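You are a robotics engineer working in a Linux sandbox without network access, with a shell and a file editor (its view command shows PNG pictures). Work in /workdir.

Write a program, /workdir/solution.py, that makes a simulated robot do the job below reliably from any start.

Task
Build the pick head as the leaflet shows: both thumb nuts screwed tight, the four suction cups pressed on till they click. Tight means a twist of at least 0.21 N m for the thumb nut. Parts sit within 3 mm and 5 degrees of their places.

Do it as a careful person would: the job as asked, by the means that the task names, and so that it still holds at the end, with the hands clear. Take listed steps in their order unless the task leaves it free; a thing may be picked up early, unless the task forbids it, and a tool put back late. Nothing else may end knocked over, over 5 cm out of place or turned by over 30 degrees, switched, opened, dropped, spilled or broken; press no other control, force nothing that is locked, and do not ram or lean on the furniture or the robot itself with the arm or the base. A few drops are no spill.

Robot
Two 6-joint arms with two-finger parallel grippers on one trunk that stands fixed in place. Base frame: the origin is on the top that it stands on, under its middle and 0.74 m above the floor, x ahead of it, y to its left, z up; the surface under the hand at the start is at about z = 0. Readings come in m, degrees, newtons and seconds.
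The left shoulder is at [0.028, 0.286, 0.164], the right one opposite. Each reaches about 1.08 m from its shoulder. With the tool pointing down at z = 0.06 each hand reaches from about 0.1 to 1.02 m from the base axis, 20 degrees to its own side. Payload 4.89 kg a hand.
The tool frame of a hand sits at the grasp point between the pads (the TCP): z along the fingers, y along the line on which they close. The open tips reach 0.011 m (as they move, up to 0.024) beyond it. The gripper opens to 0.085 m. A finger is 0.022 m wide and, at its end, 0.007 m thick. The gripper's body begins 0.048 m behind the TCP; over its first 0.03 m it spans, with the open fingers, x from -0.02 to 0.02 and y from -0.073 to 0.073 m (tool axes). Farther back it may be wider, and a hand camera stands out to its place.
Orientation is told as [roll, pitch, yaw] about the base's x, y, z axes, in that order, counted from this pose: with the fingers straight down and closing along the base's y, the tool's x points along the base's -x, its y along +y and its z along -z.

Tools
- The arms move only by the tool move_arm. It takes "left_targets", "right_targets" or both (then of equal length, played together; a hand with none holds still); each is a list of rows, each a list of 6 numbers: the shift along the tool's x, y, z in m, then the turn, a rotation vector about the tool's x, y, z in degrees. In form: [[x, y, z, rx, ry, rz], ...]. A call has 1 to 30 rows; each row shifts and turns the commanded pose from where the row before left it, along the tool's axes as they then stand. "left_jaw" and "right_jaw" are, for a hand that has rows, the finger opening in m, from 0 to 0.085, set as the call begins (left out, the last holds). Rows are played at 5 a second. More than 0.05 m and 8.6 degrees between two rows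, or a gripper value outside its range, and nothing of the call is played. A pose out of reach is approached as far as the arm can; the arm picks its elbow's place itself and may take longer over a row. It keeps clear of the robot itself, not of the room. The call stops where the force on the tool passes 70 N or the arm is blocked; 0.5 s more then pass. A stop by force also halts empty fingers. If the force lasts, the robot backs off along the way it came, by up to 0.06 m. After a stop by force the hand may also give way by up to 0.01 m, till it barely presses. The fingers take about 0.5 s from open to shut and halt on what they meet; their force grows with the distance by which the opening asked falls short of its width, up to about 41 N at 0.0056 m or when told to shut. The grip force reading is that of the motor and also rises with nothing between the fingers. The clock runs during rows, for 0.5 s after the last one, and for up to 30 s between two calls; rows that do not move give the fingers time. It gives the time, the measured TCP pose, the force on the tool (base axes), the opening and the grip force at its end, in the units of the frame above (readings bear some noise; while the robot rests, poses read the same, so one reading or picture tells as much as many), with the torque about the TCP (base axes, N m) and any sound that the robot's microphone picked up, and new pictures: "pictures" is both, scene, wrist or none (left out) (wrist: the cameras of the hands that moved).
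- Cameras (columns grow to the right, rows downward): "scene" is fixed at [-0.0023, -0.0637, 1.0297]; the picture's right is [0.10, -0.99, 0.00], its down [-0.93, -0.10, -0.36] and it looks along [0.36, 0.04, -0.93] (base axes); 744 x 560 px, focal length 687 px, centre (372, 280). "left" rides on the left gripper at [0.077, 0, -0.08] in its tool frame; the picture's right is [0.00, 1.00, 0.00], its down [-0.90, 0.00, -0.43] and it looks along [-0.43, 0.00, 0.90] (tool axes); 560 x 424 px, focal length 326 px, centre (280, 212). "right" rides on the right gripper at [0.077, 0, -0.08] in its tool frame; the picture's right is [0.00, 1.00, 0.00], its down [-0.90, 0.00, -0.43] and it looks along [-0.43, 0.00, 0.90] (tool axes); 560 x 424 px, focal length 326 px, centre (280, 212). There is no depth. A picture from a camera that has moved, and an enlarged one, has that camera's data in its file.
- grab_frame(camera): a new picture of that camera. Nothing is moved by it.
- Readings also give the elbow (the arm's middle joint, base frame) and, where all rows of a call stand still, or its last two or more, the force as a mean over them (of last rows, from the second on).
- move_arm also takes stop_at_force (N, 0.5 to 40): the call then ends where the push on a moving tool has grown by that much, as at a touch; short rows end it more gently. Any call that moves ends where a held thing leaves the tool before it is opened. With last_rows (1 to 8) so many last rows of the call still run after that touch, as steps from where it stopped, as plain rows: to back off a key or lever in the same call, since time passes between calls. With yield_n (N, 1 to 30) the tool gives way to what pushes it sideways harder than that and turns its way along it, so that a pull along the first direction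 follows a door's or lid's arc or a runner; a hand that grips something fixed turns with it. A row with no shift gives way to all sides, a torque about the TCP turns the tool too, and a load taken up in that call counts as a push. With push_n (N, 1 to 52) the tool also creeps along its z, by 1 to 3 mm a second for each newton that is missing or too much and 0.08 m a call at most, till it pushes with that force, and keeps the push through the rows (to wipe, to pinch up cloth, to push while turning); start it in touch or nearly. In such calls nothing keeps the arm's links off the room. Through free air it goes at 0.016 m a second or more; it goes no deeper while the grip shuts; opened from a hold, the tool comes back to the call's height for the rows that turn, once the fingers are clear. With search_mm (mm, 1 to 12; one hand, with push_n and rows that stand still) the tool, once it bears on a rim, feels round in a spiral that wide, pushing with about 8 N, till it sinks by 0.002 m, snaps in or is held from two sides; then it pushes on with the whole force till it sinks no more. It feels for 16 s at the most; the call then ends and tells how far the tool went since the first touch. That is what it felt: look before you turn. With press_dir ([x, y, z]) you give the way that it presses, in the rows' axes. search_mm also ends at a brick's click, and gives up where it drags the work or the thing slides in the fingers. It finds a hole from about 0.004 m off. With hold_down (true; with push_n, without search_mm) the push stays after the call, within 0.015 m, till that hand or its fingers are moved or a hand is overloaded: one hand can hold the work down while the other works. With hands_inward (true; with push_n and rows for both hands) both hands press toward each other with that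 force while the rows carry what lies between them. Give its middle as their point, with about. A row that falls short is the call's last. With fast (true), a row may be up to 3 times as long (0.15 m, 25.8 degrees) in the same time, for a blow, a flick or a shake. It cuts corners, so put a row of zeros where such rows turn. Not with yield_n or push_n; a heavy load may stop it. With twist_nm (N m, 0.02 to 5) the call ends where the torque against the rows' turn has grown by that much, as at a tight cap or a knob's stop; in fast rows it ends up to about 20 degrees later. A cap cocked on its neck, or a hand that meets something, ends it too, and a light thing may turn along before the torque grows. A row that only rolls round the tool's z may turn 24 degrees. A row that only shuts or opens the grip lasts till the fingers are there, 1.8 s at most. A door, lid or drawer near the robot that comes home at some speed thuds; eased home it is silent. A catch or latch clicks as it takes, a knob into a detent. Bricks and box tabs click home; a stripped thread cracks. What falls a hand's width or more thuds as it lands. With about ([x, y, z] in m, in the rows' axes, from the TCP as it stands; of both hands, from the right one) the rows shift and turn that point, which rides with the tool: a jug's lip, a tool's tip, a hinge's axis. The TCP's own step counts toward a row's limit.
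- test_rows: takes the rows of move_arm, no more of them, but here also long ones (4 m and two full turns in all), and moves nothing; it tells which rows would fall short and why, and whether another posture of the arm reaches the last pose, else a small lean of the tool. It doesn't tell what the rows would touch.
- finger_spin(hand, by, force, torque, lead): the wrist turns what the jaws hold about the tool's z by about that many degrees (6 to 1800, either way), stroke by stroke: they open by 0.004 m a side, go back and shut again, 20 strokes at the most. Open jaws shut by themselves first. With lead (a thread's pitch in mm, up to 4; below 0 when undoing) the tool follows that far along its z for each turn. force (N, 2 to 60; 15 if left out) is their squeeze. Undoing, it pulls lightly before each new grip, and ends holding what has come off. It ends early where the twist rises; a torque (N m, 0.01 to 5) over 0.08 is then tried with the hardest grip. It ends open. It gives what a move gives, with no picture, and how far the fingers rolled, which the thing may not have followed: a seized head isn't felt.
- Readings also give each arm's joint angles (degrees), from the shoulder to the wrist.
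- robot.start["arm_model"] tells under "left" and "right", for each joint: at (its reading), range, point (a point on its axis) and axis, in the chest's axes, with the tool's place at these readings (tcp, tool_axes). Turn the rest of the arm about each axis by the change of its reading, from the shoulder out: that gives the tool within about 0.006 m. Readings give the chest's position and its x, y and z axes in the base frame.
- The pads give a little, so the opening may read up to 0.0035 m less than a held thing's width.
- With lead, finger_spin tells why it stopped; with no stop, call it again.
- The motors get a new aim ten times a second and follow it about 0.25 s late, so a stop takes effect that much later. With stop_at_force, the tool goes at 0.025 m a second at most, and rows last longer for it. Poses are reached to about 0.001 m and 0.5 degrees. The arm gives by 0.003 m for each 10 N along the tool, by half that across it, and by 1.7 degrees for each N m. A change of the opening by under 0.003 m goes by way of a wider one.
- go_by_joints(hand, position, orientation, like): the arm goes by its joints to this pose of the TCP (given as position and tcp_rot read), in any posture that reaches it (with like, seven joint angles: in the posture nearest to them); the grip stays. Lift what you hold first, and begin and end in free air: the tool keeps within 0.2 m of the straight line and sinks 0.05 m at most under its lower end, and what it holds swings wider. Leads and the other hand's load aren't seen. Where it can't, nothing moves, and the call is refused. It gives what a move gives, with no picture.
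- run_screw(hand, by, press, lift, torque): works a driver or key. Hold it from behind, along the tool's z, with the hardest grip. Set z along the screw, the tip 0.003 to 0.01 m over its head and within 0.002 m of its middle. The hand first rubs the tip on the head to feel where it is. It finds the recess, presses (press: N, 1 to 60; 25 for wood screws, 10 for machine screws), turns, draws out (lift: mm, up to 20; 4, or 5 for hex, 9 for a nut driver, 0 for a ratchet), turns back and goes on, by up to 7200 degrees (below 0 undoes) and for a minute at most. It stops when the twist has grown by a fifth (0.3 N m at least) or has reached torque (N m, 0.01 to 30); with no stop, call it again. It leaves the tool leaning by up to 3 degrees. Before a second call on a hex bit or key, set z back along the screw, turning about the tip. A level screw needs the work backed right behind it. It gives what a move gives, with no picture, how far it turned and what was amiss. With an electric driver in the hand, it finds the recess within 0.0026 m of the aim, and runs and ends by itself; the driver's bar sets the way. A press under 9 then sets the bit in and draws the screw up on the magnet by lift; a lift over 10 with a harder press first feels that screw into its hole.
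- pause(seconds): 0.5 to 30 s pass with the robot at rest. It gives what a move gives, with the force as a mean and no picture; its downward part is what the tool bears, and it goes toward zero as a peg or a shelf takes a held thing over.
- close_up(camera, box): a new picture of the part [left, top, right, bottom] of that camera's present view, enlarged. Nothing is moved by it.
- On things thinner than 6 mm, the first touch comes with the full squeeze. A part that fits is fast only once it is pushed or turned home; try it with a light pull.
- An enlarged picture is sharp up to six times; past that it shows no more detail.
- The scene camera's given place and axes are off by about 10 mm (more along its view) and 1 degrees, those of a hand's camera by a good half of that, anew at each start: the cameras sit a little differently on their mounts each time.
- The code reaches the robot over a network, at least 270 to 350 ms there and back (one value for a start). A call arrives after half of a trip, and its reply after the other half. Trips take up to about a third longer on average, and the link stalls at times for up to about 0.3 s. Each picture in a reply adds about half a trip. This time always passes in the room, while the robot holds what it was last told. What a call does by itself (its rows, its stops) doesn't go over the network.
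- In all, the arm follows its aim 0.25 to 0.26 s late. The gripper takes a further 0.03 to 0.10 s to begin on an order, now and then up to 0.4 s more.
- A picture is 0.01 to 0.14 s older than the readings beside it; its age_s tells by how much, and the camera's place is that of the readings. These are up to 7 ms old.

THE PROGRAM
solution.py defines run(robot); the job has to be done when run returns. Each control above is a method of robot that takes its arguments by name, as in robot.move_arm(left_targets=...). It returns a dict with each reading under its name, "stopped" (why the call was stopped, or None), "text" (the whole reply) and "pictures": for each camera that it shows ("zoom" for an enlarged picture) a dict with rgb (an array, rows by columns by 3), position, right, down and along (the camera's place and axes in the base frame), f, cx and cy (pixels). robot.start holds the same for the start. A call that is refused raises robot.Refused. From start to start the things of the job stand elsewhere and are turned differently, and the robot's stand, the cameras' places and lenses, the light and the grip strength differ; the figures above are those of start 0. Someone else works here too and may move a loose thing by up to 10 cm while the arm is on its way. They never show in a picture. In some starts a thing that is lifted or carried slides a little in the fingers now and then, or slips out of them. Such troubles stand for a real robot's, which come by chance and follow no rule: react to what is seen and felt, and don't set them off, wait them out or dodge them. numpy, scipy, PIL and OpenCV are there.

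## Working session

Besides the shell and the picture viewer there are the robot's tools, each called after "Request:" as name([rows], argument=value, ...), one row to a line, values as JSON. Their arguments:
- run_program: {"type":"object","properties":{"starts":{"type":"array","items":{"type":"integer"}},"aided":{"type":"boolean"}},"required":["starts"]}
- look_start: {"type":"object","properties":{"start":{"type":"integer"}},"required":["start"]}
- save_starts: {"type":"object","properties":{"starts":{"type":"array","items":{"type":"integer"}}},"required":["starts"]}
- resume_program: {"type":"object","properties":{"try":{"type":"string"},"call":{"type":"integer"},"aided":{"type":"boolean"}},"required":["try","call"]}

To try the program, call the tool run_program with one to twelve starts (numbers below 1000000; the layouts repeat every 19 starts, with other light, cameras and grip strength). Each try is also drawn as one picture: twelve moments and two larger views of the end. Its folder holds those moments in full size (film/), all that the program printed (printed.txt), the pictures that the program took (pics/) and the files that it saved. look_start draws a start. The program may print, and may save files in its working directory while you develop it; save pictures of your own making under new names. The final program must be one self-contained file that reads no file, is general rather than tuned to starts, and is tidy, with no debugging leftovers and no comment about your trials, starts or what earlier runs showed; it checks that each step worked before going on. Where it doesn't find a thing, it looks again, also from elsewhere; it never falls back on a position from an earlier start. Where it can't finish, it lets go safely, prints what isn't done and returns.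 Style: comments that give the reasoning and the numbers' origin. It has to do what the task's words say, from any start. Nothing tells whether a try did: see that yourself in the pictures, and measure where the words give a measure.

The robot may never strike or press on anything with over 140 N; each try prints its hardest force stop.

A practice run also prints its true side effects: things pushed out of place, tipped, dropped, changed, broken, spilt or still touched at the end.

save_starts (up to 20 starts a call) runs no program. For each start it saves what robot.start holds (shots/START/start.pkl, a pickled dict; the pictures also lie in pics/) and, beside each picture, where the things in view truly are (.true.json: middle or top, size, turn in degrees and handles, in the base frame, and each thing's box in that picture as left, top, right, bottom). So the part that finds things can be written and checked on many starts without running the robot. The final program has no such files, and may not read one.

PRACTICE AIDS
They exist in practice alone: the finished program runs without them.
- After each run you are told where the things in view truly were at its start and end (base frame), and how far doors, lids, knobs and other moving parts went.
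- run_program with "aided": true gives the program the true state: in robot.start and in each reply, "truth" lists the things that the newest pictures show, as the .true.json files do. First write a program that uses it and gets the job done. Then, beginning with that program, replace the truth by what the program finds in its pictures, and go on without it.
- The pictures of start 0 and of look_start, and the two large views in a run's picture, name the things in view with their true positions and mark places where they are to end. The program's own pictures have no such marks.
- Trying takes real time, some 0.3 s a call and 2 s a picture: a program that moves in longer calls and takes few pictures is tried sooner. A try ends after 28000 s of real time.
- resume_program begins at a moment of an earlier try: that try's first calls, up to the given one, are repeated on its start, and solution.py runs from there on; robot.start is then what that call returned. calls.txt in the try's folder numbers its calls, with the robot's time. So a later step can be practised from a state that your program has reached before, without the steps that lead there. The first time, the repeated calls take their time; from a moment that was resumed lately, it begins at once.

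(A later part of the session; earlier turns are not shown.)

```bash
cd /workdir && ls && wc -l src/*.py && diff -rq src dev/src_v27; cat dev/build.sh
```

```text
dev
pics
runs
shots
solution.py
src
start0
truth.py
   132 src/10_base.py
   172 src/20_shapes.py
   156 src/30_arm.py
   391 src/40_view.py
   144 src/50_bench.py
   317 src/60_hand.py
   321 src/70_survey.py
   208 src/80_plan.py
   327 src/90_job.py
  2168 total
#!/bin/bash
cd /workdir; cat src/*.py > solution.py; for t in "$@"; do cat "$t" >> solution.py; done; python3 -m py_compile solution.py; rm -rf __pycache__
```

```bash
cd /workdir && cat src/90_job.py
```

```text
# -------------------------------------------------------------------- the job

TIGHT, FIRM = 0.23, 0.32  # N m: just over the task's 0.21, and half as much again for a safe margin
PITCH = 1.25  # mm: the studs are M8
NUT_DOWN = 0.057  # a tight nut's bottom lies on the keeper plate
PUSH = 12  # newtons: twice what a cup takes to click
PATIENCE = 20  # setbacks and detours that one step of the leaflet may have


class Job:
    """Works through the leaflet, one hand at a time."""

    def __init__(self, robot):
        readings = dict(robot.start)
        self.robot = robot
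        self.bench = Bench([Linkage(name, robot.start).base for name in ("left", "right")])
        self.hands = left, right = [Hand(name, robot, readings, self.bench) for name in ("left", "right")]
        left.other, right.other = right, left
        self.lookout = Lookout(self.hands, self.bench)
        self.hand, self.spot = left, None  # the hand that works, and where
        self.tries = 0  # at fitting the part that it holds
        self.detours = []  # where parts were set down since the last one was fitted
        self.deadlocks = 0  # times since then that no grip was found

    def build(self):
        for hand in self.hands:
            hand.move(shifted(hand.aim, 0.09 * UP))  # above all that stands on the bench, which isn't known yet
        for hand in self.hands:
            with contextlib.suppress(Setback):  # it is parked by a planned way then, before the other one works
                hand.follow(hand.rows_between(hand.joints, PARKED))
        self.lookout.survey()
        for step in STEPS:
            self.work_through(step)

    def work_through(self, step):
        """Goes on until nothing of the step remains to be done, taking stock after each setback."""
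        shaken = False
        for _ in range(2 * len(step.places) + PATIENCE):
            try:
                if shaken:
                    self.recover()
                    shaken = False
                if self.bench.free_seats(step):
                    self.advance(step)
                elif self.slack_nuts():
                    self.tighten(self.slack_nuts()[0])
                else:
                    return
            except Setback as why:
                print(f"setback: {why}")
                shaken = True
        raise GiveUp("too many setbacks")

    def recover(self):
        """Gets the hand clear and, if it is empty, looks at what has changed."""
        hand = self.hand
        if hand.load and not hand.has_grip:
            self.spot, hand.load = hand.held.middle, None
        if hand.load and hand.feel(hand.overhead):  # it is stuck, and pulling harder would lift the body
            self.spot, hand.load = hand.held.middle, None
        if not hand.load:
            hand.let_go()
            self.lookout.review(self.spot)

    def seats(self, step):
        """The poses in which the step's parts are still to be let go."""
        return [self.bench.body.pose @ shifted(seat, step.short * UP) for seat in self.bench.free_seats(step)]

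    def resting_places(self, shape):
        """Each detour makes the next one count for more, so that a part isn't moved round and round."""
        for onward, targets in resting_places(self.hands, shape, self.spot, self.detours[-3:]):
            yield onward * (1 + len(self.detours)), targets

    def advance(self, step):
        """Brings one part to its seat or, if no grip serves for that, to a place where one will."""
        if not self.hand.load:
            self.pick(*self.choose(step))
        self.tries += 1
        load = self.hand.load
        if load and (load.shape is not step.shape or self.tries > 3 or not self.insert(step)):
            self.set_down()

    def choose(self, step):
        """The next part to pick up, the poses where it may go, and the stance for picking it up."""
        bench = self.bench
        for slant in (0, 25, 45):  # what can't be seen from above may show from the side
            if not any(part.shape is step.shape for part in bench.loose):
                self.lookout.search_all(slant)
        # What lies on the body goes first. Upright parts go before the odd ones, which need more room.
        parts = [part for part in bench.loose if bench.is_on_body(part)]
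        parts = parts or sorted((part for part in bench.loose if part.shape is step.shape), key=lambda part: (
            angle(part.axis, UP) > 10, math.dist(part.middle, self.hand.pose[:3, 3])))
        if not bench.free_seats(step):
            raise Setback(f"a {step.shape.name} was in place already")
        if not parts:
            raise GiveUp(f"no {step.shape.name} is to be found")
        self.spot = parts[0].middle
        wanted = [part for part in parts if part.shape is parts[0].shape]
        # If they are hemmed in, a neighbour within a finger's breadth of one is moved away first.
        neighbours = [other for other in bench.loose if other not in wanted
                      and any(part.distance(other.middle) < other.shape.radius + 0.02 for part in wanted)]
        neighbours.sort(key=lambda other: math.dist(other.middle, self.spot))
        for candidates in (wanted, *([other] for other in neighbours)):
            if best := self.best_pick(candidates, step):
                return best
        # A close look may show that it lies otherwise, or that what stands round it is smaller than it seemed.
        self.deadlocks += 1
        why = f"there is no room to grip a {parts[0].shape.name}"
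        if self.deadlocks > 4:
            raise GiveUp(why)
        bench.loose.remove(parts[0])
        self.lookout.examine(self.spot, [parts[0].shape])
        raise Setback(why)

    def best_pick(self, parts, step):
        """For parts of one kind. The seats are tried first, a detour only if it might be clearly less flawed."""
        shape, least, best = parts[0].shape, np.inf, None
        direct = [(0, self.seats(step))] if shape is step.shape else []
        for onward, targets in itertools.chain(direct, self.resting_places(shape)):
            for part in parts:
                if onward + 10 < least and (stance := plan_pick(self.hands, part, targets)):
                    least, best = min((least, best), (onward + stance.flaw, (part, targets, stance)), key=first)
            if least < onward + 25:
                break
        return best

    def pick(self, part, targets, stance):
        """Picks the part up, unless a last look shows that it lies otherwise and needs another plan."""
        bench, name = self.bench, part.shape.name
        hand = self.hand = stance.hand
        self.spot, self.tries = part.middle, 0
        hand.travel(stance.hover, WIDE_OPEN, STILL)
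        if not self.lookout.recheck(part, hand.look()):
            raise Setback(f"a {name} isn't where it was")
        stance = plan_pick([hand], part, targets)
        if stance is None:
            return
        hand.travel(stance.hover, stance.jaw)
        if hand.feel(stance.pose):
            hand.mishaps.append((hand.joints, 15))
            raise Setback(f"the fingers met something above the {name}")
        hand.width = stance.grip.width
        hand.set_jaw(0)
        if not hand.has_grip:
            hand.mishaps.append((hand.joints, 15))
            raise Setback(f"the fingers didn't get the {name}")
        bench.loose.remove(part)
        # The tool stands a little off its aim, but the pads centre the part and square it to themselves.
        off = np.linalg.inv(hand.pose) @ stance.pose
        off = frame(align(off[:3, 1], Y) @ off[:3, :3], off[:3, 3] * [1, 0, 1])
        hand.load = Thing(part.shape, off @ np.linalg.inv(stance.grip.pose))
        hand.move(hand.overhead)

    def approach(self, targets, on_body=False):
        """Carries the part to above the best of targets(), measures it there and returns the stance, or None."""
        hand, aside, sought = self.hand, np.zeros(3), False
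        if on_body and hand.load.shape is PLATE:  # from straight above, it would hide the whole body
            aside = self.bench.body.pose[:3, 1] * 0.065 * (-1) ** self.tries
        stance = plan_place(hand, targets())
        for _ in range(4):  # until measuring moves the stance by less than 20 mm
            if stance is None or on_body and stance.flaw > 60 * (1 + len(self.detours)):  # then a new grip is better
                break
            self.spot = (stance.pose @ hand.load.pose)[:3, 3]
            hand.travel(shifted(stance.hover, aside), rest=STILL)
            view = hand.look()
            hand.measure_load(view)
            if on_body and not self.lookout.track_body([view]) and not sought:
                self.lookout.refind_body()  # only once, as a leaning hand may never see it from here
                sought = True
            stance = plan_place(hand, targets())
            if stance and len(straight(hand.aim, shifted(stance.hover, aside), 0.02)) == 1:
                if aside.any():
                    hand.travel(stance.hover)
                return stance
        return None

    def insert(self, step):
        """Fits the held part; tells whether there was a way to try it."""
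        hand, name = self.hand, step.shape.name
        stance = self.approach(functools.partial(self.seats, step), on_body=True)
        if stance is None:
            return False
        depth = step.entry - step.home - step.short
        hand.move(shifted(stance.pose, (depth + 0.005) * UP), rest=1)
        hand.clicked = False

        def is_in():
            """A cup has to click; any other part has to be so deep that it slides the rest of the way."""
            left = hand.pose[2, 3] - stance.pose[2, 3]
            return hand.clicked if step.shape is CUP else left < max(depth / 3, depth - 0.011)

        # A firmer push lets the chamfers guide the part; only if it stands on the rim is the hole felt for.
        hand.feel(stance.pose)
        if not is_in():
            hand.feel(stance.pose, force=PUSH)
        if not is_in():
            hand.press(PUSH, search_mm=3)
        if not is_in():
            raise Setback(f"the {name} didn't go in")
        part = Thing(step.shape, shifted(stance.pose @ hand.load.pose, -step.short * UP))
        hand.let_go(stance.jaw)
        self.detours, self.deadlocks = [], 0
        self.check_seat(part)
        return True

    def sight_on_body(self, part):
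        """From above the part: how high it sits on the body, as a fitted copy, or None if it doesn't show."""
        hand = self.hand
        hand.play([], WIDE_OPEN, STILL)
        view, before = hand.look(), self.bench.body.pose
        self.lookout.track_body([view], [part])
        part.pose = self.bench.body.pose @ np.linalg.inv(before) @ part.pose
        zoom, known = [hand.zoom(view, part.middle, part.shape.radius + 0.012)], self.bench.things()
        tie = spread((0.0003, 0.0003, 0.004), 0.5)  # its hole or pin leaves only its height in doubt
        like, seen = likeliest([fit(Thing(part.shape, shifted(part.pose, z * UP)), zoom, tie, known)
                                for z in (0, 0.004, 0.008)], zoom, known)
        return seen if like > FAINT else None

    def check_seat(self, part):
        """Looks whether the part has gone home and notes it; in doubt, from two more sides."""
        bench = self.bench
        fitted = len(bench.fitted)
        if seen := self.sight_on_body(part):
            bench.record(seen)
        if len(bench.fitted) == fitted:
            bench.loose = [other for other in bench.loose if other is not seen]
            self.lookout.examine(part.middle, [part.shape], [part])
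        if len(bench.fitted) == fitted:
            raise Setback(f"the {part.shape.name} doesn't look seated")

    def set_down(self):
        """Puts the held part down in the open and looks how it has come to rest."""
        hand, shape = self.hand, self.hand.load.shape
        options = [(onward + stance.flaw, targets) for onward, targets in self.resting_places(shape)
                   if (stance := plan_place(hand, targets))]
        for _, targets in sorted(options, key=first):
            if stance := self.approach(targets.copy):
                hand.feel(stance.pose)
                part = hand.held
                hand.let_go(stance.jaw)
                self.detours.append(part.middle)
                self.lookout.examine(part.middle, [shape], [part])
                return
        raise GiveUp(f"there is no room to set the {shape.name} down")

    def slack_nuts(self):
        return [part for part in self.bench.fitted if part.shape is NUT and part.pose[2, 3] > NUT_DOWN]

    def tighten(self, nut):
        """Screws the nut down until the wrist feels the torque, and looks whether it lies on the plate."""
        body, width = self.bench.body, 2 * NUT.girth
        # The tips end with the knurl, 4 mm above the nut's bottom, so that they never rub on the plate.
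        grip = frame(FINGERS_DOWN, (0, 0, 0.004 + tip_reach(width)))
        grips_, options = spun(NUT, [nut.pose]) @ grip, []
        for hand in self.hands:
            q, able = hand.linkage.inverse(body.pose @ grips_)
            own_gap, _ = hand.gaps(q, WIDE_OPEN)
            # The wrist should be able to roll freely both ways from there.
            cost = hand.effort(q) + hand.wariness(q) + 3 * abs(q[:, 5]) + crowding(own_gap) + crowding(own_gap.min())
            options += [(cost[i], hand, grips_[i]) for i in np.flatnonzero(able)]
        if not options:
            raise GiveUp("a thumb nut is out of reach")
        _, hand, grip = min(options, key=first)
        self.hand, self.spot = hand, carry(body.pose, nut.middle)
        hand.travel(shifted(body.pose @ grip, HOVER * UP), WIDE_OPEN, STILL)
        if not self.lookout.track_body([hand.look()]):
            raise Setback("the body isn't where it was")
        hand.move(shifted(body.pose @ grip, 0.02 * UP), jaw_for(width, 0.002), rest=1)
        if hand.feel(body.pose @ grip):
            raise Setback("the fingers met something above the nut")
        tight = self.spin(turns=(nut.pose[2, 3] - NUT_DOWN) / (PITCH * MM))
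        hand.move(hand.overhead)
        seen = self.sight_on_body(Thing(NUT, body.pose @ frame(place=(nut.pose[0, 3], 0, NUT_DOWN))))
        height = max(seen.pose[2, 3], NUT_DOWN) if seen else NUT_DOWN
        if tight and height < NUT_DOWN + 0.003:  # the task's tolerance; tight any higher, it would be jammed
            nut.pose[2, 3] = NUT_DOWN
            return
        nut.pose[2, 3] = height + 0.1 * MM
        if not seen:
            self.bench.fitted.remove(nut)
        raise Setback("the nut didn't come tight")

    def spin(self, turns):
        """Spins the nut between the fingers, about that many turns; tells whether it has come tight.

        A weak grip slips on the knurl short of the firm torque. Once it has given all it can for
        well over a further turn, the torque that the task asks for will do.
        """
        hand = self.hand
        for _ in range(12):  # a call ends after a minute, which is one to three turns
            torque = FIRM if turns > -1.5 else TIGHT
            reply = hand.heed(self.robot.finger_spin(hand=hand.name, by=1800, lead=PITCH, torque=torque))
            if reply["stopped"] or turns < -3:
                break
            turns -= float(re.search(r"rolled: ([-\d.]+)", reply["text"])[1]) / 360
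        return "torque asked for" in str(reply["stopped"])

    def finish(self):
        """Lets go of what is still held, where it can't fall, and takes the hands away."""
        hand = self.hand
        if hand.load:
            with contextlib.suppress(GiveUp, Setback):
                self.set_down()
        if hand.load:
            with contextlib.suppress(Setback):
                hand.feel(shifted(hand.aim, -hand.held.corners()[..., 2].min() * UP))
        if hand.load or hand.aim[2, 3] < hand.perch - 0.005:
            hand.let_go()
        for hand in self.hands:
            hand.park()

    def undone(self):
        """What remains to be done, in words."""
        counts = [(f"{step.shape.name} to fit", len(self.bench.free_seats(step))) for step in STEPS]
        return [f"{count} x {what}" for what, count in (*counts, ("nut to tighten", len(self.slack_nuts()))) if count]


def run(robot):
    job = Job(robot)
    for stage in (job.build, job.finish):
        try:
            stage()
        except Exception as why:  # whatever has stopped the work, the hands still have to be cleared
            print(f"stopped: {why!r}")
    print("not done: " + ", ".join(job.undone()) if job.undone() else "the pick head is built")
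```

```bash
cd /workdir && cat src/10_base.py src/60_hand.py
```

```text
"""Builds the four-nozzle pick head in the leaflet's order.

Four guide bushes go into the body's bores, four stems into the bushes, the
keeper plate over stems and studs, two thumb nuts onto the studs (screwed
tight) and four suction cups onto the stems (pressed till they click).

Everything is found with the two hand cameras, by matching the edges of shape
models. The cameras are first calibrated on the body. Each part is looked at
just before it is gripped, measured in the fingers before it is fitted, and
looked at again afterwards. After a setback (a part has been moved, has slipped
out or won't go in) the robot looks round and plans anew from what it sees.

Lengths are in metres, except in the shape tables (millimetres). A pose is a
4 x 4 matrix, in the base frame unless said otherwise; q stands for an arm's
six joint angles in radians.
"""
import contextlib
import copy
import functools
import itertools
import math
import re
from dataclasses import dataclass, replace

import cv2
import numpy as np
from scipy import fft, linalg, ndimage
from scipy.spatial.transform import Rotation

MM = 0.001
X, Y, UP = np.eye(3)


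class Setback(Exception):
    """One attempt went wrong; looking again and retrying may help."""


class OutOfReach(Setback):
    """An arm can't get where it was meant to."""


class GiveUp(Exception):
    """The job can't be carried on."""


# ------------------------------------------------------------------ geometry

def first(pair):
    return pair[0]


def unit(v):
    return v / np.maximum(np.linalg.norm(v, axis=-1, keepdims=True), 1e-12)


def frame(rotation=np.eye(3), place=(0, 0, 0)):
    pose = np.eye(4)
    pose[:3, :3], pose[:3, 3] = rotation, place
    return pose


def turn(axis, degrees):
    """The rotation matrix for so many degrees about the axis."""
    return Rotation.from_rotvec(unit(np.asarray(axis, float)) * math.radians(degrees)).as_matrix()


def rotvec(rotation):
    return Rotation.from_matrix(rotation).as_rotvec()


def align(a, b):
    """The smallest rotation that takes direction a to direction b."""
    normal = np.cross(a, b)
    return turn(normal if normal.any() else np.cross(a, (0.6, 0.8, 0)), angle(a, b))


def angle(a, b):
    return math.degrees(math.acos(np.clip(unit(a) @ unit(b), -1, 1)))


def shifted(pose, shift):
    moved = pose.copy()
    moved[..., :3, 3] += shift
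    return moved


def nudged(pose, step):
    """The pose moved by step = (shift, rotation vector about its own origin)."""
    return frame(Rotation.from_rotvec(step[3:]).as_matrix() @ pose[:3, :3], pose[:3, 3] + step[:3])


def difference(pose, reference):
    """The step that nudges the reference onto the pose."""
    return np.r_[pose[:3, 3] - reference[:3, 3], rotvec(pose[:3, :3] @ reference[:3, :3].T)]


def carry(pose, points):
    """Points given in a frame (or a stack of frames), in the frame's parent."""
    return np.asarray(points) @ np.swapaxes(pose[..., :3, :3], -1, -2) + (
        pose[:3, 3] if pose.ndim == 2 else pose[..., None, :3, 3])


def chain(a, b, radius, count):
    """Spheres (x, y, z, radius) from a to b; the ends may be stacks of points."""
    share = np.linspace(0, 1, count)[:, None]
    centres = np.asarray(a, float)[..., None, :] * (1 - share) + np.asarray(b, float)[..., None, :] * share
    return np.concatenate([centres, np.full(centres.shape[:-1] + (1,), radius)], -1)


def carry_spheres(pose, spheres):
    centres = carry(pose, spheres[:, :3])
    return np.concatenate([centres, np.broadcast_to(spheres[:, 3:], centres.shape[:-1] + (1,))], -1)


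def sphere_gap(a, b):
    """Smallest gap between two (stacks of) sets of spheres."""
    squares = ((a[..., :, None, :3] ** 2).sum(-1) + (b[..., None, :, :3] ** 2).sum(-1)
               - 2 * a[..., :3] @ np.swapaxes(b[..., :3], -1, -2))
    return (np.sqrt(abs(squares)) - a[..., :, None, 3] - b[..., None, :, 3]).min((-1, -2))


def grid(*axes):
    """All combinations of the values, one to a row."""
    return np.array(list(itertools.product(*axes)), float)


def span(reach, step):
    """Values from -reach to reach, with 0 among them."""
    count = int(round(reach / step))
    return np.arange(-count, count + 1) * step


# -------------------------------------------------------------------- moving

# Raised high, with the shoulder swung back so that the other hand can reach in under it.
PARKED = np.radians([35, -5, 22, 60, 90, 0])
SELF_GAP = 0.035  # the arm's controller balks at some postures with less room than this
ROW_SHIFT, ROW_TURN = 0.045, math.radians(7.8)  # a little under the limits for one row
STILL = 2  # rows of rest before a picture, which may be 0.14 s old
TOUCH = 6  # newtons: ten times the force reading's noise


def straight(start, goal, stride=ROW_SHIFT):
    """The poses, one to a row, on the straight way to the goal."""
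    step = difference(goal, start)
    count = math.ceil(max(np.linalg.norm(step[:3]) / stride, np.linalg.norm(step[3:]) / ROW_TURN, 1))
    return [nudged(start, step * (i + 1) / count) for i in range(count)]


def crowding(own_gap):
    """The cost of a posture with so little room to the robot itself: 15 at 30 mm, 60 at 20 mm."""
    return 60 * (np.maximum(SELF_GAP + 0.005 - own_gap, 0) / 0.02) ** 2


def travel_time(a, b):
    """Seconds between two postures. The joints near the shoulder carry the hand farther, so need more rows."""
    return (abs(a - b) * [3, 2.5, 2, 1.5, 1.5, 1.5]).max(-1)


class Hand:
    """One arm with its gripper and camera. While it works, the other one is parked."""

    def __init__(self, name, robot, readings, bench):
        self.name, self.robot, self.readings, self.bench = name, robot, readings, bench
        self.linkage = Linkage(name, robot.start)
        self.parked_spheres = self.linkage.all_spheres(PARKED, WIDE_OPEN)
        self.other = None
        self.mount, self.bench_tint = CAMERA, 0.0
        self.aim, self.aim_age = self.pose, 1
        self.perch = self.aim[2, 3]  # the height at which its last free travel ended
        self.load, self.width = None, 0.0  # the held part, posed in the tool frame, and its width between the pads
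        self.clicked = False
        self.mishaps = []  # postures from which something went wrong, each with the cost of trying it again

    def reading(self, name):
        return self.readings[f"{self.name}_{name}"]

    @property
    def pose(self):
        return frame(tool_axes(*self.reading("tcp_rot")), self.reading("position"))

    @property
    def joints(self):
        return np.radians(np.delete(self.reading("joint angles"), 2))

    @property
    def opening(self):
        return self.reading("opening")

    @property
    def is_parked(self):
        return abs(self.joints - PARKED).max() < 0.05

    @property
    def held(self):
        return Thing(self.load.shape, self.pose @ self.load.pose)

    @property
    def overhead(self):
        """The way out after coming down to something."""
        return shifted(self.aim, max(self.perch - self.aim[2, 3], 0) * UP)

    @property
    def has_grip(self):
        """Whether the opening suits the part's width; the pads give by up to 3.5 mm."""
        return -0.0045 < self.opening - self.width < 0.002

    def spheres(self):
        spheres = self.linkage.all_spheres(self.joints, round(self.opening, 3))
        return np.vstack([spheres, carry_spheres(self.held.pose, self.load.shape.spheres)]) if self.load else spheres

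    def heed(self, reply, aim=None):
        """Takes in a reply, and raises a setback if the held part is gone.

        Rows count from the commanded pose, which can't be read. As each move ends up to 1 mm
        off it at random, it is estimated by a running mean.
        """
        self.readings.update(reply)
        self.clicked |= bool(re.search("heard:.*(snap|click)", reply["text"]))
        self.aim_age = 0 if aim is None else self.aim_age + 1
        if aim is None:
            self.aim = self.pose
        else:
            self.aim = nudged(aim, difference(self.pose, aim) / min(self.aim_age, 3))
        if self.load and not self.has_grip:
            raise Setback(f"the {self.load.shape.name} has left the fingers")
        return reply

    def play(self, poses, jaw=None, rest=0, **options):
        """Runs through the poses and stays for some rows; the reply's "stopped" tells if it didn't."""
        steps = [np.linalg.inv(before) @ after for before, after in itertools.pairwise([self.aim, *poses])]
        rows = [np.r_[step[:3, 3], np.degrees(rotvec(step[:3, :3]))].tolist() for step in steps] + [[0] * 6] * rest
        if jaw is not None:
            options[f"{self.name}_jaw"] = float(jaw)
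        for i in range(0, len(rows), 30):  # the most that one call takes
            reply = self.robot.move_arm(**{f"{self.name}_targets": rows[i:i + 30]}, **options)
            if "out of reach" in reply["text"]:
                self.heed(reply)
                self.mishaps.append((self.joints, 40))
                self.ease()
                raise OutOfReach(f"the {self.name} arm fell short")
            if reply["stopped"] or "push_n" in options:
                return self.heed(reply)
        return self.heed(reply, poses[-1] if len(poses) else self.aim)

    def ease(self):
        """After a balk, steps 3 mm aside, the way that leaves the most room to the robot itself."""
        steps = [turn(UP, yaw) @ X * 0.003 for yaw in range(0, 360, 45)]
        q, _ = self.linkage.inverse(np.array([shifted(self.aim, step) for step in steps]))
        step = steps[self.gaps(q, self.opening)[0].argmax()] @ self.aim[:3, :3]
        self.heed(self.robot.move_arm(**{f"{self.name}_targets": [[*step.tolist(), 0, 0, 0]]}))

    def move(self, goal, jaw=None, rest=0):
        """In a straight line, through what should be free air."""
        self.run_through(straight(self.aim, goal), jaw, rest)

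    def run_through(self, poses, jaw=None, rest=0):
        if stopped := self.play(poses, jaw, rest)["stopped"]:
            raise Setback(f"the {self.name} arm stopped: {stopped}")

    def feel(self, goal, force=TOUCH):
        """Creeps toward the goal; tells whether it touched something on the way."""
        return bool(self.play(straight(self.aim, goal, 0.004), stop_at_force=force)["stopped"])

    def press(self, force, **options):
        """Presses straight down, however the tool leans."""
        self.play([], rest=3, push_n=force, press_dir=(-self.aim[2, :3]).tolist(), **options)

    def set_jaw(self, jaw):
        self.play([], jaw, rest=1)

    def let_go(self, jaw=None):
        """Opens only a little, so as not to touch the neighbours, and rises clear."""
        self.load = None
        self.set_jaw(jaw or min(self.opening + 0.008, WIDE_OPEN))
        self.move(self.overhead)

    def gaps(self, q, jaw, gripper=True):
        """For a stack of postures: the room to the robot itself, and to all else (with or without the gripper)."""
        root, fore, wrist = self.linkage.spheres(q)
        tool = hand_spheres(round(jaw, 3))
        if self.load is not None:
            tool = np.vstack([tool, carry_spheres(self.load.pose, self.load.shape.spheres)])
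        tool = carry_spheres(self.linkage.forward(q), tool)
        to_other = sphere_gap(np.concatenate([root, fore, wrist, tool], -2), self.other.parked_spheres)
        to_bench = self.bench.gap(np.concatenate([fore, wrist, *[tool] * gripper], -2))
        return np.minimum(self.linkage.own_gap(q, round(jaw, 3)), to_other), to_bench

    def rows_between(self, a, b):
        """Postures on the straight way through joint space, each within one row of the last."""
        count = 1
        while True:
            q = np.linspace(a, b, count + 1)
            poses = self.linkage.forward(q)
            shift = np.linalg.norm(np.diff(poses[:, :3, 3], axis=0), axis=1).max()
            twist = Rotation.from_matrix(poses[1:, :3, :3] @ np.swapaxes(poses[:-1, :3, :3], 1, 2)).magnitude().max()
            excess = max(shift / ROW_SHIFT, twist / ROW_TURN, abs(q[1] - q[0]).max() / 0.3)
            if excess <= 1:
                return q[1:]
            count = math.ceil(count * excess)

    def ways(self, ends):
        """Yields postures to go by between two. Low ways come first: what slips out falls less far."""
        poses = self.linkage.forward(ends)
        in_front = frame(FINGERS_DOWN, (0.36, -0.15 * self.linkage.side, 0))  # where the hand can roll freely
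        for detour, height in itertools.product((False, True), (0, 0.1, 0.14, 0.2, 0.27, 0.34, 0.42)):
            stops = np.array([poses[0], *[in_front] * 2 * detour, poses[1]])
            stops[:, 2, 3] = np.maximum(stops[:, 2, 3], height)
            q, able = self.linkage.inverse(stops, spare=0)
            q[:, 5] = ends[:, 5].repeat(1 + detour)
            yield q[able]
        # Out of a tight corner, no plain way may lead; then clear postures round both ends are tried at random.
        q = np.clip(ends + np.random.default_rng(0).normal(0, 0.3, (400, 2, 6)), *0.97 * self.linkage.limits.T)
        own_gap, gap = self.gaps(q, WIDE_OPEN)
        clear = (own_gap > SELF_GAP) & (gap > 0.02) & self.linkage.inverse(self.linkage.forward(q))[1]
        yield from itertools.islice(zip(q[clear[:, 0], 0], q[clear[:, 1], 1]), 60)

    def route(self, goal, jaw):
        """A clear way to the goal posture, failing that a narrow one, or None."""
        ends, narrow = np.array([self.joints, goal]), []
        own_room, end_room = self.gaps(ends, jaw)
        own_room = min(SELF_GAP, own_room.min() - 0.003)
        for way in self.ways(ends):
            corners = itertools.pairwise([ends[0], *way, goal])
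            path = np.vstack([self.rows_between(a, b) for a, b in corners if abs(a - b).max() > 1e-4] or [goal])
            own_gap, gap = self.gaps(path, jaw)
            # 15 mm of room are wanted, but near an end that has less, only a steady gain on the way aside.
            away = self.linkage.forward(path)[:, None, :2, 3] - self.linkage.forward(ends)[:, :2, 3]
            enough = (end_room - 0.002 + 0.1 * np.linalg.norm(away, axis=-1)).min(1)
            lack = max(own_room - own_gap.min(), 0.015 - gap.min(where=gap < enough, initial=1))
            if lack <= 0:
                return path
            if lack < 0.01:
                narrow.append((lack, path))
        return min(narrow, key=first)[1] if narrow else None

    def follow(self, path, jaw=None, rest=0):
        try:
            self.run_through(self.linkage.forward(path), jaw, rest)
        finally:
            self.perch = self.aim[2, 3]

    def travel(self, goal, jaw=None, rest=0):
        """Goes to the pose by a way that is clear of everything known."""
        self.other.park()
        q, able = self.linkage.inverse(goal, spare=0.01)
        path = self.route(q, max(self.opening, jaw or 0)) if able else None
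        if path is None:
            self.mishaps.append((q, 25))
            raise OutOfReach(f"there is no clear way for the {self.name} arm")
        self.follow(path, jaw, rest)

    def park(self):
        if not self.is_parked:
            path = self.route(PARKED, self.opening)
            if path is None:
                raise OutOfReach(f"there is no clear way to park the {self.name} arm")
            self.follow(path)

    def effort(self, q):
        """Roughly the seconds that it takes to get to each posture, parking the other arm included."""
        return travel_time(q, self.joints) + 5 * (not self.other.is_parked)

    def wariness(self, q):
        """An added cost for postures within about 0.4 radians of one from which something went wrong."""
        total = 0
        for bad, cost in self.mishaps:
            apart, roll = abs(q - bad)[..., :5].max(-1), (q - bad)[..., 5]  # the roll matters least
            total += cost * np.exp(-(apart / 0.4) ** 2) * (1 - np.sin(roll) ** 2 / 2)
        return total

    def picture(self, picture):
        """The view for a camera's picture, smoothed against grain; its pixel indices count from their middles."""
        return View(self, self.pose, cv2.GaussianBlur(picture["rgb"], (0, 0), 0.7), picture["f"],
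                    np.array([picture["cx"], picture["cy"]]) - 0.5,
                    np.vstack([self.spheres(), self.other.spheres(), MAST]))

    def look(self):
        reply = self.robot.grab_frame(camera=self.name)
        view = self.picture(reply["pictures"][self.name])
        # The bench's blue fills most of a view; its tint differs from camera to camera.
        blues = blueness(view.rgb)[view.clear]
        blues = blues[(blues > 0.15) & (blues < 0.75)]
        if len(blues) > 0.25 * view.clear.size:
            self.bench_tint = float(np.median(blues))
        return view

    def zoom(self, view, point, radius):
        """An enlargement of the present view round a point. Past six times it would gain nothing."""
        size = np.array(view.rgb.shape[1::-1])
        half = size / 2 * np.clip(2 * radius / view.grain(point) / size[1], 1 / 6, 1)
        middle = np.clip(view.project(point), half, size - half)
        box_ = np.rint(np.r_[middle - half, middle + half]).astype(int).tolist()
        return self.picture(self.robot.close_up(camera=self.name, box=box_)["pictures"]["zoom"])

    def measure_load(self, view):
        """Corrects how the held part sits in the fingers, where it may have slid.

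        One camera judges distance poorly, so a bolder guess has to fit clearly better: the part has
        kept its place, or slid the way its weight pulls, or shifted and turned anyhow between the pads.
        """
        held, tool, shape = self.held, self.pose, self.load.shape
        zoom = [replace(self.zoom(view, held.middle, shape.radius + 0.012), robot=np.empty((0, 4)))]
        half, tip = self.width / 2 + 0.0063, tip_reach(self.width)  # the pads sink in by 0.7 mm
        fingers = [Thing(FINGER, tool @ frame(place=(0, y, tip))) for y in (-half, half)]
        level = unit(np.cross(tool[:3, 1], UP))
        axes = np.c_[level, tool[:3, 1], np.cross(level, tool[:3, 1])]
        tilted = [posed(shape, held.middle, turn(axes[:, 1], tilt) @ held.pose[:3, :3])
                  for tilt in span(24, math.degrees(min(0.07, 0.0025 / shape.radius)))]
        finder = Finder(shape, zoom, held.middle, shape.radius + 0.012, fingers)
        # It counts as kept if it is within the millimetre that a grip may be off, however little of it shows.
        kept = likeness(fit(held, zoom, spread(0.0007, 0.5), fingers, FINE), zoom, fingers, fewest=20), held
        slid = finder.among([held], shifts((0, 0, 0.012), axes), spread((0.00015, 0.0003, 0.003), 0.3, axes))
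        turned = finder.among(tilted, shifts((0.01, 0, 0.012), axes),
                              spread((0.002, 0.0003, 0.003), (0.3, 4, 0.3), axes))
        bolder = [(like - doubt, seen) for (like, seen), doubt in ((slid, 0.08), (turned, 0.16)) if like > FAINT]
        self.load.pose = np.linalg.inv(tool) @ max([kept, *bolder], key=first)[1].pose


def look_at(hands, target, distance, slant=25, unlike=()):
    """Takes a view of the target from about that distance and slant, with one of the hands.

    It picks the handiest place with a free line of sight, turned away from the views in `unlike`.
    """
    options = []
    choices = grid((1, 1.3, 1.7), {slant, 0, 25, 45}, range(0, 360, 15))  # times the distance, slant, yaw
    axes = np.array([tool_axes(0, CAMERA_TILT - s, yaw) for _, s, yaw in choices])
    eyes = target - distance * choices[:, :1] * (axes @ CAMERA[:3, 2])
    poses = np.array([frame(a, eye - a @ CAMERA[:3, 3]) for a, eye in zip(axes, eyes)])
    drawback = 20 * (choices[:, 0] - 1) + 0.2 * abs(choices[:, 1] - slant)
    for view in unlike:
        apart = Rotation.from_matrix(axes @ view.tool[:3, :3].T).magnitude()
        drawback += 20 * np.maximum(0, 1 - apart / math.radians(90))
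    for hand in hands:
        q, able = hand.linkage.inverse(poses)
        cost = drawback + hand.effort(q) + hand.wariness(q)
        options += [(cost[i], hand, q[i], eyes[i]) for i in np.flatnonzero(able)]
    for _, hand, q, eye in sorted(options, key=first):
        sight = chain(target + 0.03 * unit(eye - target), eye, 0.0, 24)
        robot = np.vstack([*hand.linkage.spheres(q), hand.other.parked_spheres, MAST])
        own_gap, gap = hand.gaps(q[None], WIDE_OPEN)
        if own_gap[0] < SELF_GAP or gap[0] < 0.02 or sphere_gap(sight, robot) < 0.01:
            continue
        try:
            hand.travel(hand.linkage.forward(q), None if hand.load else WIDE_OPEN, STILL)
        except OutOfReach:
            continue
        return hand.look()
    raise OutOfReach("there is no place to look from")
```

```bash
cd /workdir && cat dev/st2.py dev/tail_log.py; cd dev; OMP_NUM_THREADS=1 timeout 100 python3 st2.py 2>&1 | tail -60
```

```text
# every natural slip: when after the grip, where, and where the part was found
import re,glob,math
import numpy as np
for f in sorted(glob.glob('/workdir/runs/*/log.txt')):
    L=open(f).read().split('\n'); 
    for i,l in enumerate(L):
        if 'has left the fingers' in l:
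            j=max(k for k in range(i) if '] pick ' in L[k]); m=re.search(r'pick (\w+) \[(.*?)\] t([\d.]+)',L[j]); g=[k for k in range(j,i) if "_jaw': 0.0" in L[k]]
            if not g: continue
            at=[re.search(r'at \[(.*?)\]',L[k]) for k in range(j,i) if ' at [' in L[k]][-1][1]; at=np.array(at.split(),float)
            nx=[re.search(r'pick (\w+) \[(.*?)\] t([\d.]+)',x) for x in L[i:] if '] pick '+m[1] in x]
            fd=[re.search(r'(?:search|spot) '+m[1]+r' \[(.*?)\] t([\d.]+) L(0.[5-9]|1)',x) for x in L[i:i+25]]; fd=[x for x in fd if x]
            p=np.array(fd[0][1].split(),float) if fd else None
            print(f.split('/')[-2],m[1],np.array(m[2].split(),float).round().astype(int),'dt',round(float(l[1:7])-float(L[g[0]][1:7]),1),'at',at.round().astype(int),'->',None if p is None else (p.round().astype(int),round(math.dist(p[:2],at[:2])),fd[0][2]))


# ---- dev only
import pickle as _pk, time as _tm, traceback as _tb, builtins as _bi
_log = open('log.txt', 'w', buffering=1); _ev = open('events.pkl', 'wb'); _S = {'n': 0, 'job': None, 'calls': 0}
def _t(): return _S['job'].hands[0].readings['time_s'] if _S['job'] else 0
def L(*a): _bi.print(f"[{_t():6.1f} c{_S['calls']}]", *a, file=_log)
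def print(*a): L(*a); _bi.print(f"[{_t():.0f}]", *a)
def _pp(t): return f"{t.shape.name.split()[-1]} {(t.middle*1000).round(1)} t{angle(t.axis,UP):.1f}"
def _ev_save(tag, views, thing, others, start=None):
    _S['n'] += 1
    _pk.dump(dict(n=_S['n'], tag=tag, t=_t(), views=[(v.hand.name, v.hand.mount, v.hand.bench_tint, v.tool, cv2.imencode('.png', v.rgb)[1], v.focal, v.centre, v.robot.astype(np.float32)) for v in views],
                  thing=(thing.shape.name, thing.pose), start=start, others=[(o.shape.name, o.pose) for o in others]), _ev); _ev.flush()
    return _S['n']
def _who(k=3): return '/'.join(f.name for f in _tb.extract_stack(limit=k + 1)[:-2] if f.name != 'g')
_confirm = confirm
def confirm(thing, views, others):
    p = thing.pose; ok = _confirm(thing, views, others); d = difference(thing.pose, p); tag = _who()
    sv = Thing(BODY, thing.pose) if thing.shape.name == 'body' else thing
    L(f"  #{_ev_save(tag, views, sv, others, p)} {tag} {_pp(thing)} d{(d[:2]*1000).round(1)} {np.degrees(d[5]):.1f} L{likeness(thing, views, others):.2f}", '' if ok else 'NO')
    return ok
_recheck = Lookout.recheck
def _rck(self, part, view):
    a = part.axis; ok = _recheck(self, part, view)
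    if angle(a, part.axis) > 8: L(f"  recheck changed {_pp(part)}")
    return ok
Lookout.recheck = _rck
_measure = Hand.measure_load
def _ms(self, view):
    p = self.held; _S['zooms'] = []; _measure(self, view); r = self.held; z = [replace(_S['zooms'][-1], robot=np.empty((0, 4)))]
    half, tip = self.width / 2 + 0.0063, tip_reach(self.width); fg = [Thing(FINGER, self.pose @ frame(place=(0, y, tip))) for y in (-half, half)]
    L(f"  #{_ev_save('load', z, r, [], p.pose)} load {_pp(r)} d{((r.middle - p.middle)*1000).round(1)} {angle(r.axis, p.axis):.1f} L{likeness(r, z, fg):.2f}")
Hand.measure_load = _ms
_zoom = Hand.zoom
def _zm(self, *a): v = _zoom(self, *a); _S['zooms'] = [v]; return v
Hand.zoom = _zm
_sight = Job.sight_on_body
def _sg(self, part):
    r = _sight(self, part); k = self.bench.things(); s = r or part
    L(f"  #{_ev_save('seat', _S['zooms'], s, k, part.pose)} seat {_pp(s)} L{likeness(s, _S['zooms'], k):.2f}", '' if r else 'NO'); return r
Job.sight_on_body = _sg
_identify = Lookout.identify
def _idf(self, zooms, place, shapes, likely):
    like, r = _identify(self, zooms, place, shapes, likely)
    L(f"  #{_ev_save('search', zooms, r, self.bench.things(), place)} search {_pp(r)} L{like:.2f}"); return like, r
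Lookout.identify = _idf
_upright = Finder.upright
def _upr(self, floors):
    like, r = _upright(self, floors)
    if like > .45: L(f"  spot {_pp(r)} L{like:.2f}")
    return like, r
Finder.upright = _upr
np.set_printoptions(suppress=True)
def _wrap(cls, name):
    f = getattr(cls, name)
    def g(self, *a, **k):
        def s(x):
            if isinstance(x, Thing): return _pp(x)
            if isinstance(x, Stance): return f"{x.hand.name} {(x.pose[:3,3]*1000).round()} lean{angle(-x.pose[:3,2],UP):.0f} jaw{x.jaw*1000:.0f} f{x.flaw:.0f}" + (f" w{x.grip.width*1000:.0f} gf{x.grip.flaw:.0f}" if x.grip else "")
            if isinstance(x, np.ndarray) and x.shape == (3,): return str((x*1000).round())
            return ''
        L(name, *filter(None, map(s, a))); return f(self, *a, **k)
    setattr(cls, name, g)
for _n in ('pick', 'insert', 'set_down', 'tighten', 'recover', 'finish'): _wrap(Job, _n)
for _n in ('examine', 'review', 'search_all', 'survey', 'spot_parts', 'refind_body'): _wrap(Lookout, _n)
_record = Bench.record
def _rec(self, part):
    T = [t for t in _S.get('truth', ()) if t['name'] == part.shape.name]
    if T and (angle(part.axis, UP) > 3 or _t() > 200):
        t = min(T, key=lambda t: math.dist(t['centre'], part.middle)); L(f"  record {_pp(part)} err {((part.middle - t['centre']) * 1000).round(1)} true tilt {t['tilt']}")
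    _record(self, part)
Bench.record = _rec
_recover = Job.recover
def _rcv(self):
    B = self.bench; _pk.dump(dict(h=B.ground.height.astype('f'), things=[[(t.shape.name, t.pose) for t in ts] for ts in ([B.body], B.fixtures, B.loose, B.fitted)], readings={k: v for k, v in self.hands[0].readings.items() if k not in ('pictures', 'truth')}), open(f'state{int(_t())}.pkl', 'wb'))
    _recover(self)
Job.recover = _rcv
class _R:
    def __init__(s, r): s.r = r; s.Refused = r.Refused; s.start = r.start
    def __getattr__(s, k):
        f = getattr(s.r, k)
        def g(**a):
            rep = f(**a); _S['calls'] += 1
            if rep.get('truth'): _S['truth'] = rep['truth']
            if k in ('move_arm', 'finger_spin', 'pause'):
                h = a.get('hand') or ('left' if 'left_targets' in a else 'right')
                keep = [x[:160] for x in rep['text'].split('\n') if not x.startswith(('left_', 'right_', 'chest', 'time_s', 'truth', 'head pan', 'left joints', 'right joints'))]
                o = {q: v for q, v in a.items() if 'targets' not in q and q not in ('press_dir', 'hand')}
                if keep or set(o) - {h + '_jaw'} or o.get(h + '_jaw') == 0:
                    L(f"    {k} {h[0]} {o} at {(np.array(rep[h+'_position'])*1000).round(1)} {rep[h+'_tcp_rot']} op{rep[h+'_opening']*1000:.1f} F{rep[h+'_wrist_force']} T{rep[h+'_wrist_torque'][2]}", *keep)
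            return rep
        return g
_init = Job.__init__
def _i(self, robot): _init(self, robot); _S['job'] = self
Job.__init__ = _i
_run = run
def run(robot):
    t0 = _tm.time()
    try: _run(_R(robot))
    except Exception: print(_tb.format_exc()[-900:])
    J = _S['job']; print('fitted', len(J.bench.fitted), 'real', round(_tm.time() - t0), 'cpu', round(_tm.process_time()), 'calls', _S['calls'])
def _tbw(name):
    f = getattr(Job, name)
    def g(self):
        try: return f(self)
        except (GiveUp, Setback): raise
        except Exception: print(_tb.format_exc()[-900:]); raise
    setattr(Job, name, g)
_tbw('build'); _tbw('finish')
023_start45 plate [432 -63  18] dt 4.0 at [431 -64  97] -> None
023_start45 cup [ 230 -414    9] dt 5.4 at [ 328 -277  159] -> (array([ 418, -330,    8]), 105, '86.0')
025_start25 plate [396 -46  19] dt 4.4 at [397 -46  34] -> None
025_start25 nut [ 414 -408    7] dt 7.8 at [360 -78 157] -> (array([ 400, -153,    7]), 85, '0.0')
025_start31 nut [ 434 -346    7] dt 4.9 at [ 333 -220  152] -> (array([ 418, -382,    7]), 183, '0.0')
026_start49 bush [198 293  14] dt 2.5 at [195 291  39] -> (array([195, 290,  13]), 1, '0.0')
026_start83 bush [336 302  13] dt 2.4 at [335 301  38] -> (array([330, 304,   9]), 6, '78.0')
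027_start56 nut [ 371 -246    7] dt 2.5 at [ 370 -245   28] -> (array([ 373, -178,    7]), 68, '0.0')
027_start56 cup [ 434 -555    9] dt 8.1 at [273 -73 165] -> (array([ 449, -132,    9]), 186, '0.0')
029_start273 nut [ 268 -365   17] dt 8.1 at [278  55 155] -> (array([325, -30,  12]), 96, '44.5')
029_start415 bush [327 230  13] dt 2.4 at [328 230  38] -> (array([388, 245,  14]), 62, '180.0')
029_start486 nut [153  52   7] dt 4.6 at [154  50  27] -> (array([232, 104,   7]), 95, '0.0')
029_start699 bush [149 283  14] dt 2.4 at [149 283  37] -> (array([132, 358,   9]), 77, '78.0')
031_start1304 plate [423  12  18] dt 2.5 at [424  13  32] -> None
031_start1607 bush [236 395  14] dt 5.5 at [322 291 131] -> (array([298, 339,  13]), 53, '0.0')
031_start1607 nut [135 -84   7] dt 2.5 at [138 -82  26] -> (array([  91, -113,    7]), 56, '0.0')
031_start1708 bush [330 401  13] dt 2.8 at [332 395  39] -> (array([314, 395,   9]), 18, '78.0')
031_start1910 stem [415 266   9] dt 8.4 at [299  12 188] -> (array([153, -21,   9]), 150, '98.0')
031_start1910 stem [153 -21   9] dt 4.8 at [209  14  78] -> (array([123, -37,   9]), 100, '98.0')
031_start1910 stem [123 -37   9] dt 2.5 at [147 -52  62] -> (array([118, -36,   9]), 33, '98.0')
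031_start1910 stem [118 -36   9] dt 18.4 at [278   9  96] -> (array([346, -51,   9]), 91, '98.0')
032_start2091 bush [432 247  14] dt 2.4 at [431 248  38] -> (array([436, 254,  13]), 7, '0.0')
032_start2091 bush [415 344  14] dt 2.5 at [414 344  37] -> (array([420, 344,  13]), 6, '0.0')
032_start2226 plate [390  85  19] dt 4.0 at [390  83  97] -> None
032_start2497 bush [251 396  13] dt 2.5 at [254 391  37] -> (array([216, 363,  13]), 47, '0.0')
032_start2497 bush [213 364  13] dt 2.6 at [214 346  36] -> (array([142, 411,   9]), 96, '78.0')
032_start3555 nut [ 511 -347    7] dt 3.6 at [ 511 -346   91] -> (array([ 414, -374,   13]), 101, '90.0')
```

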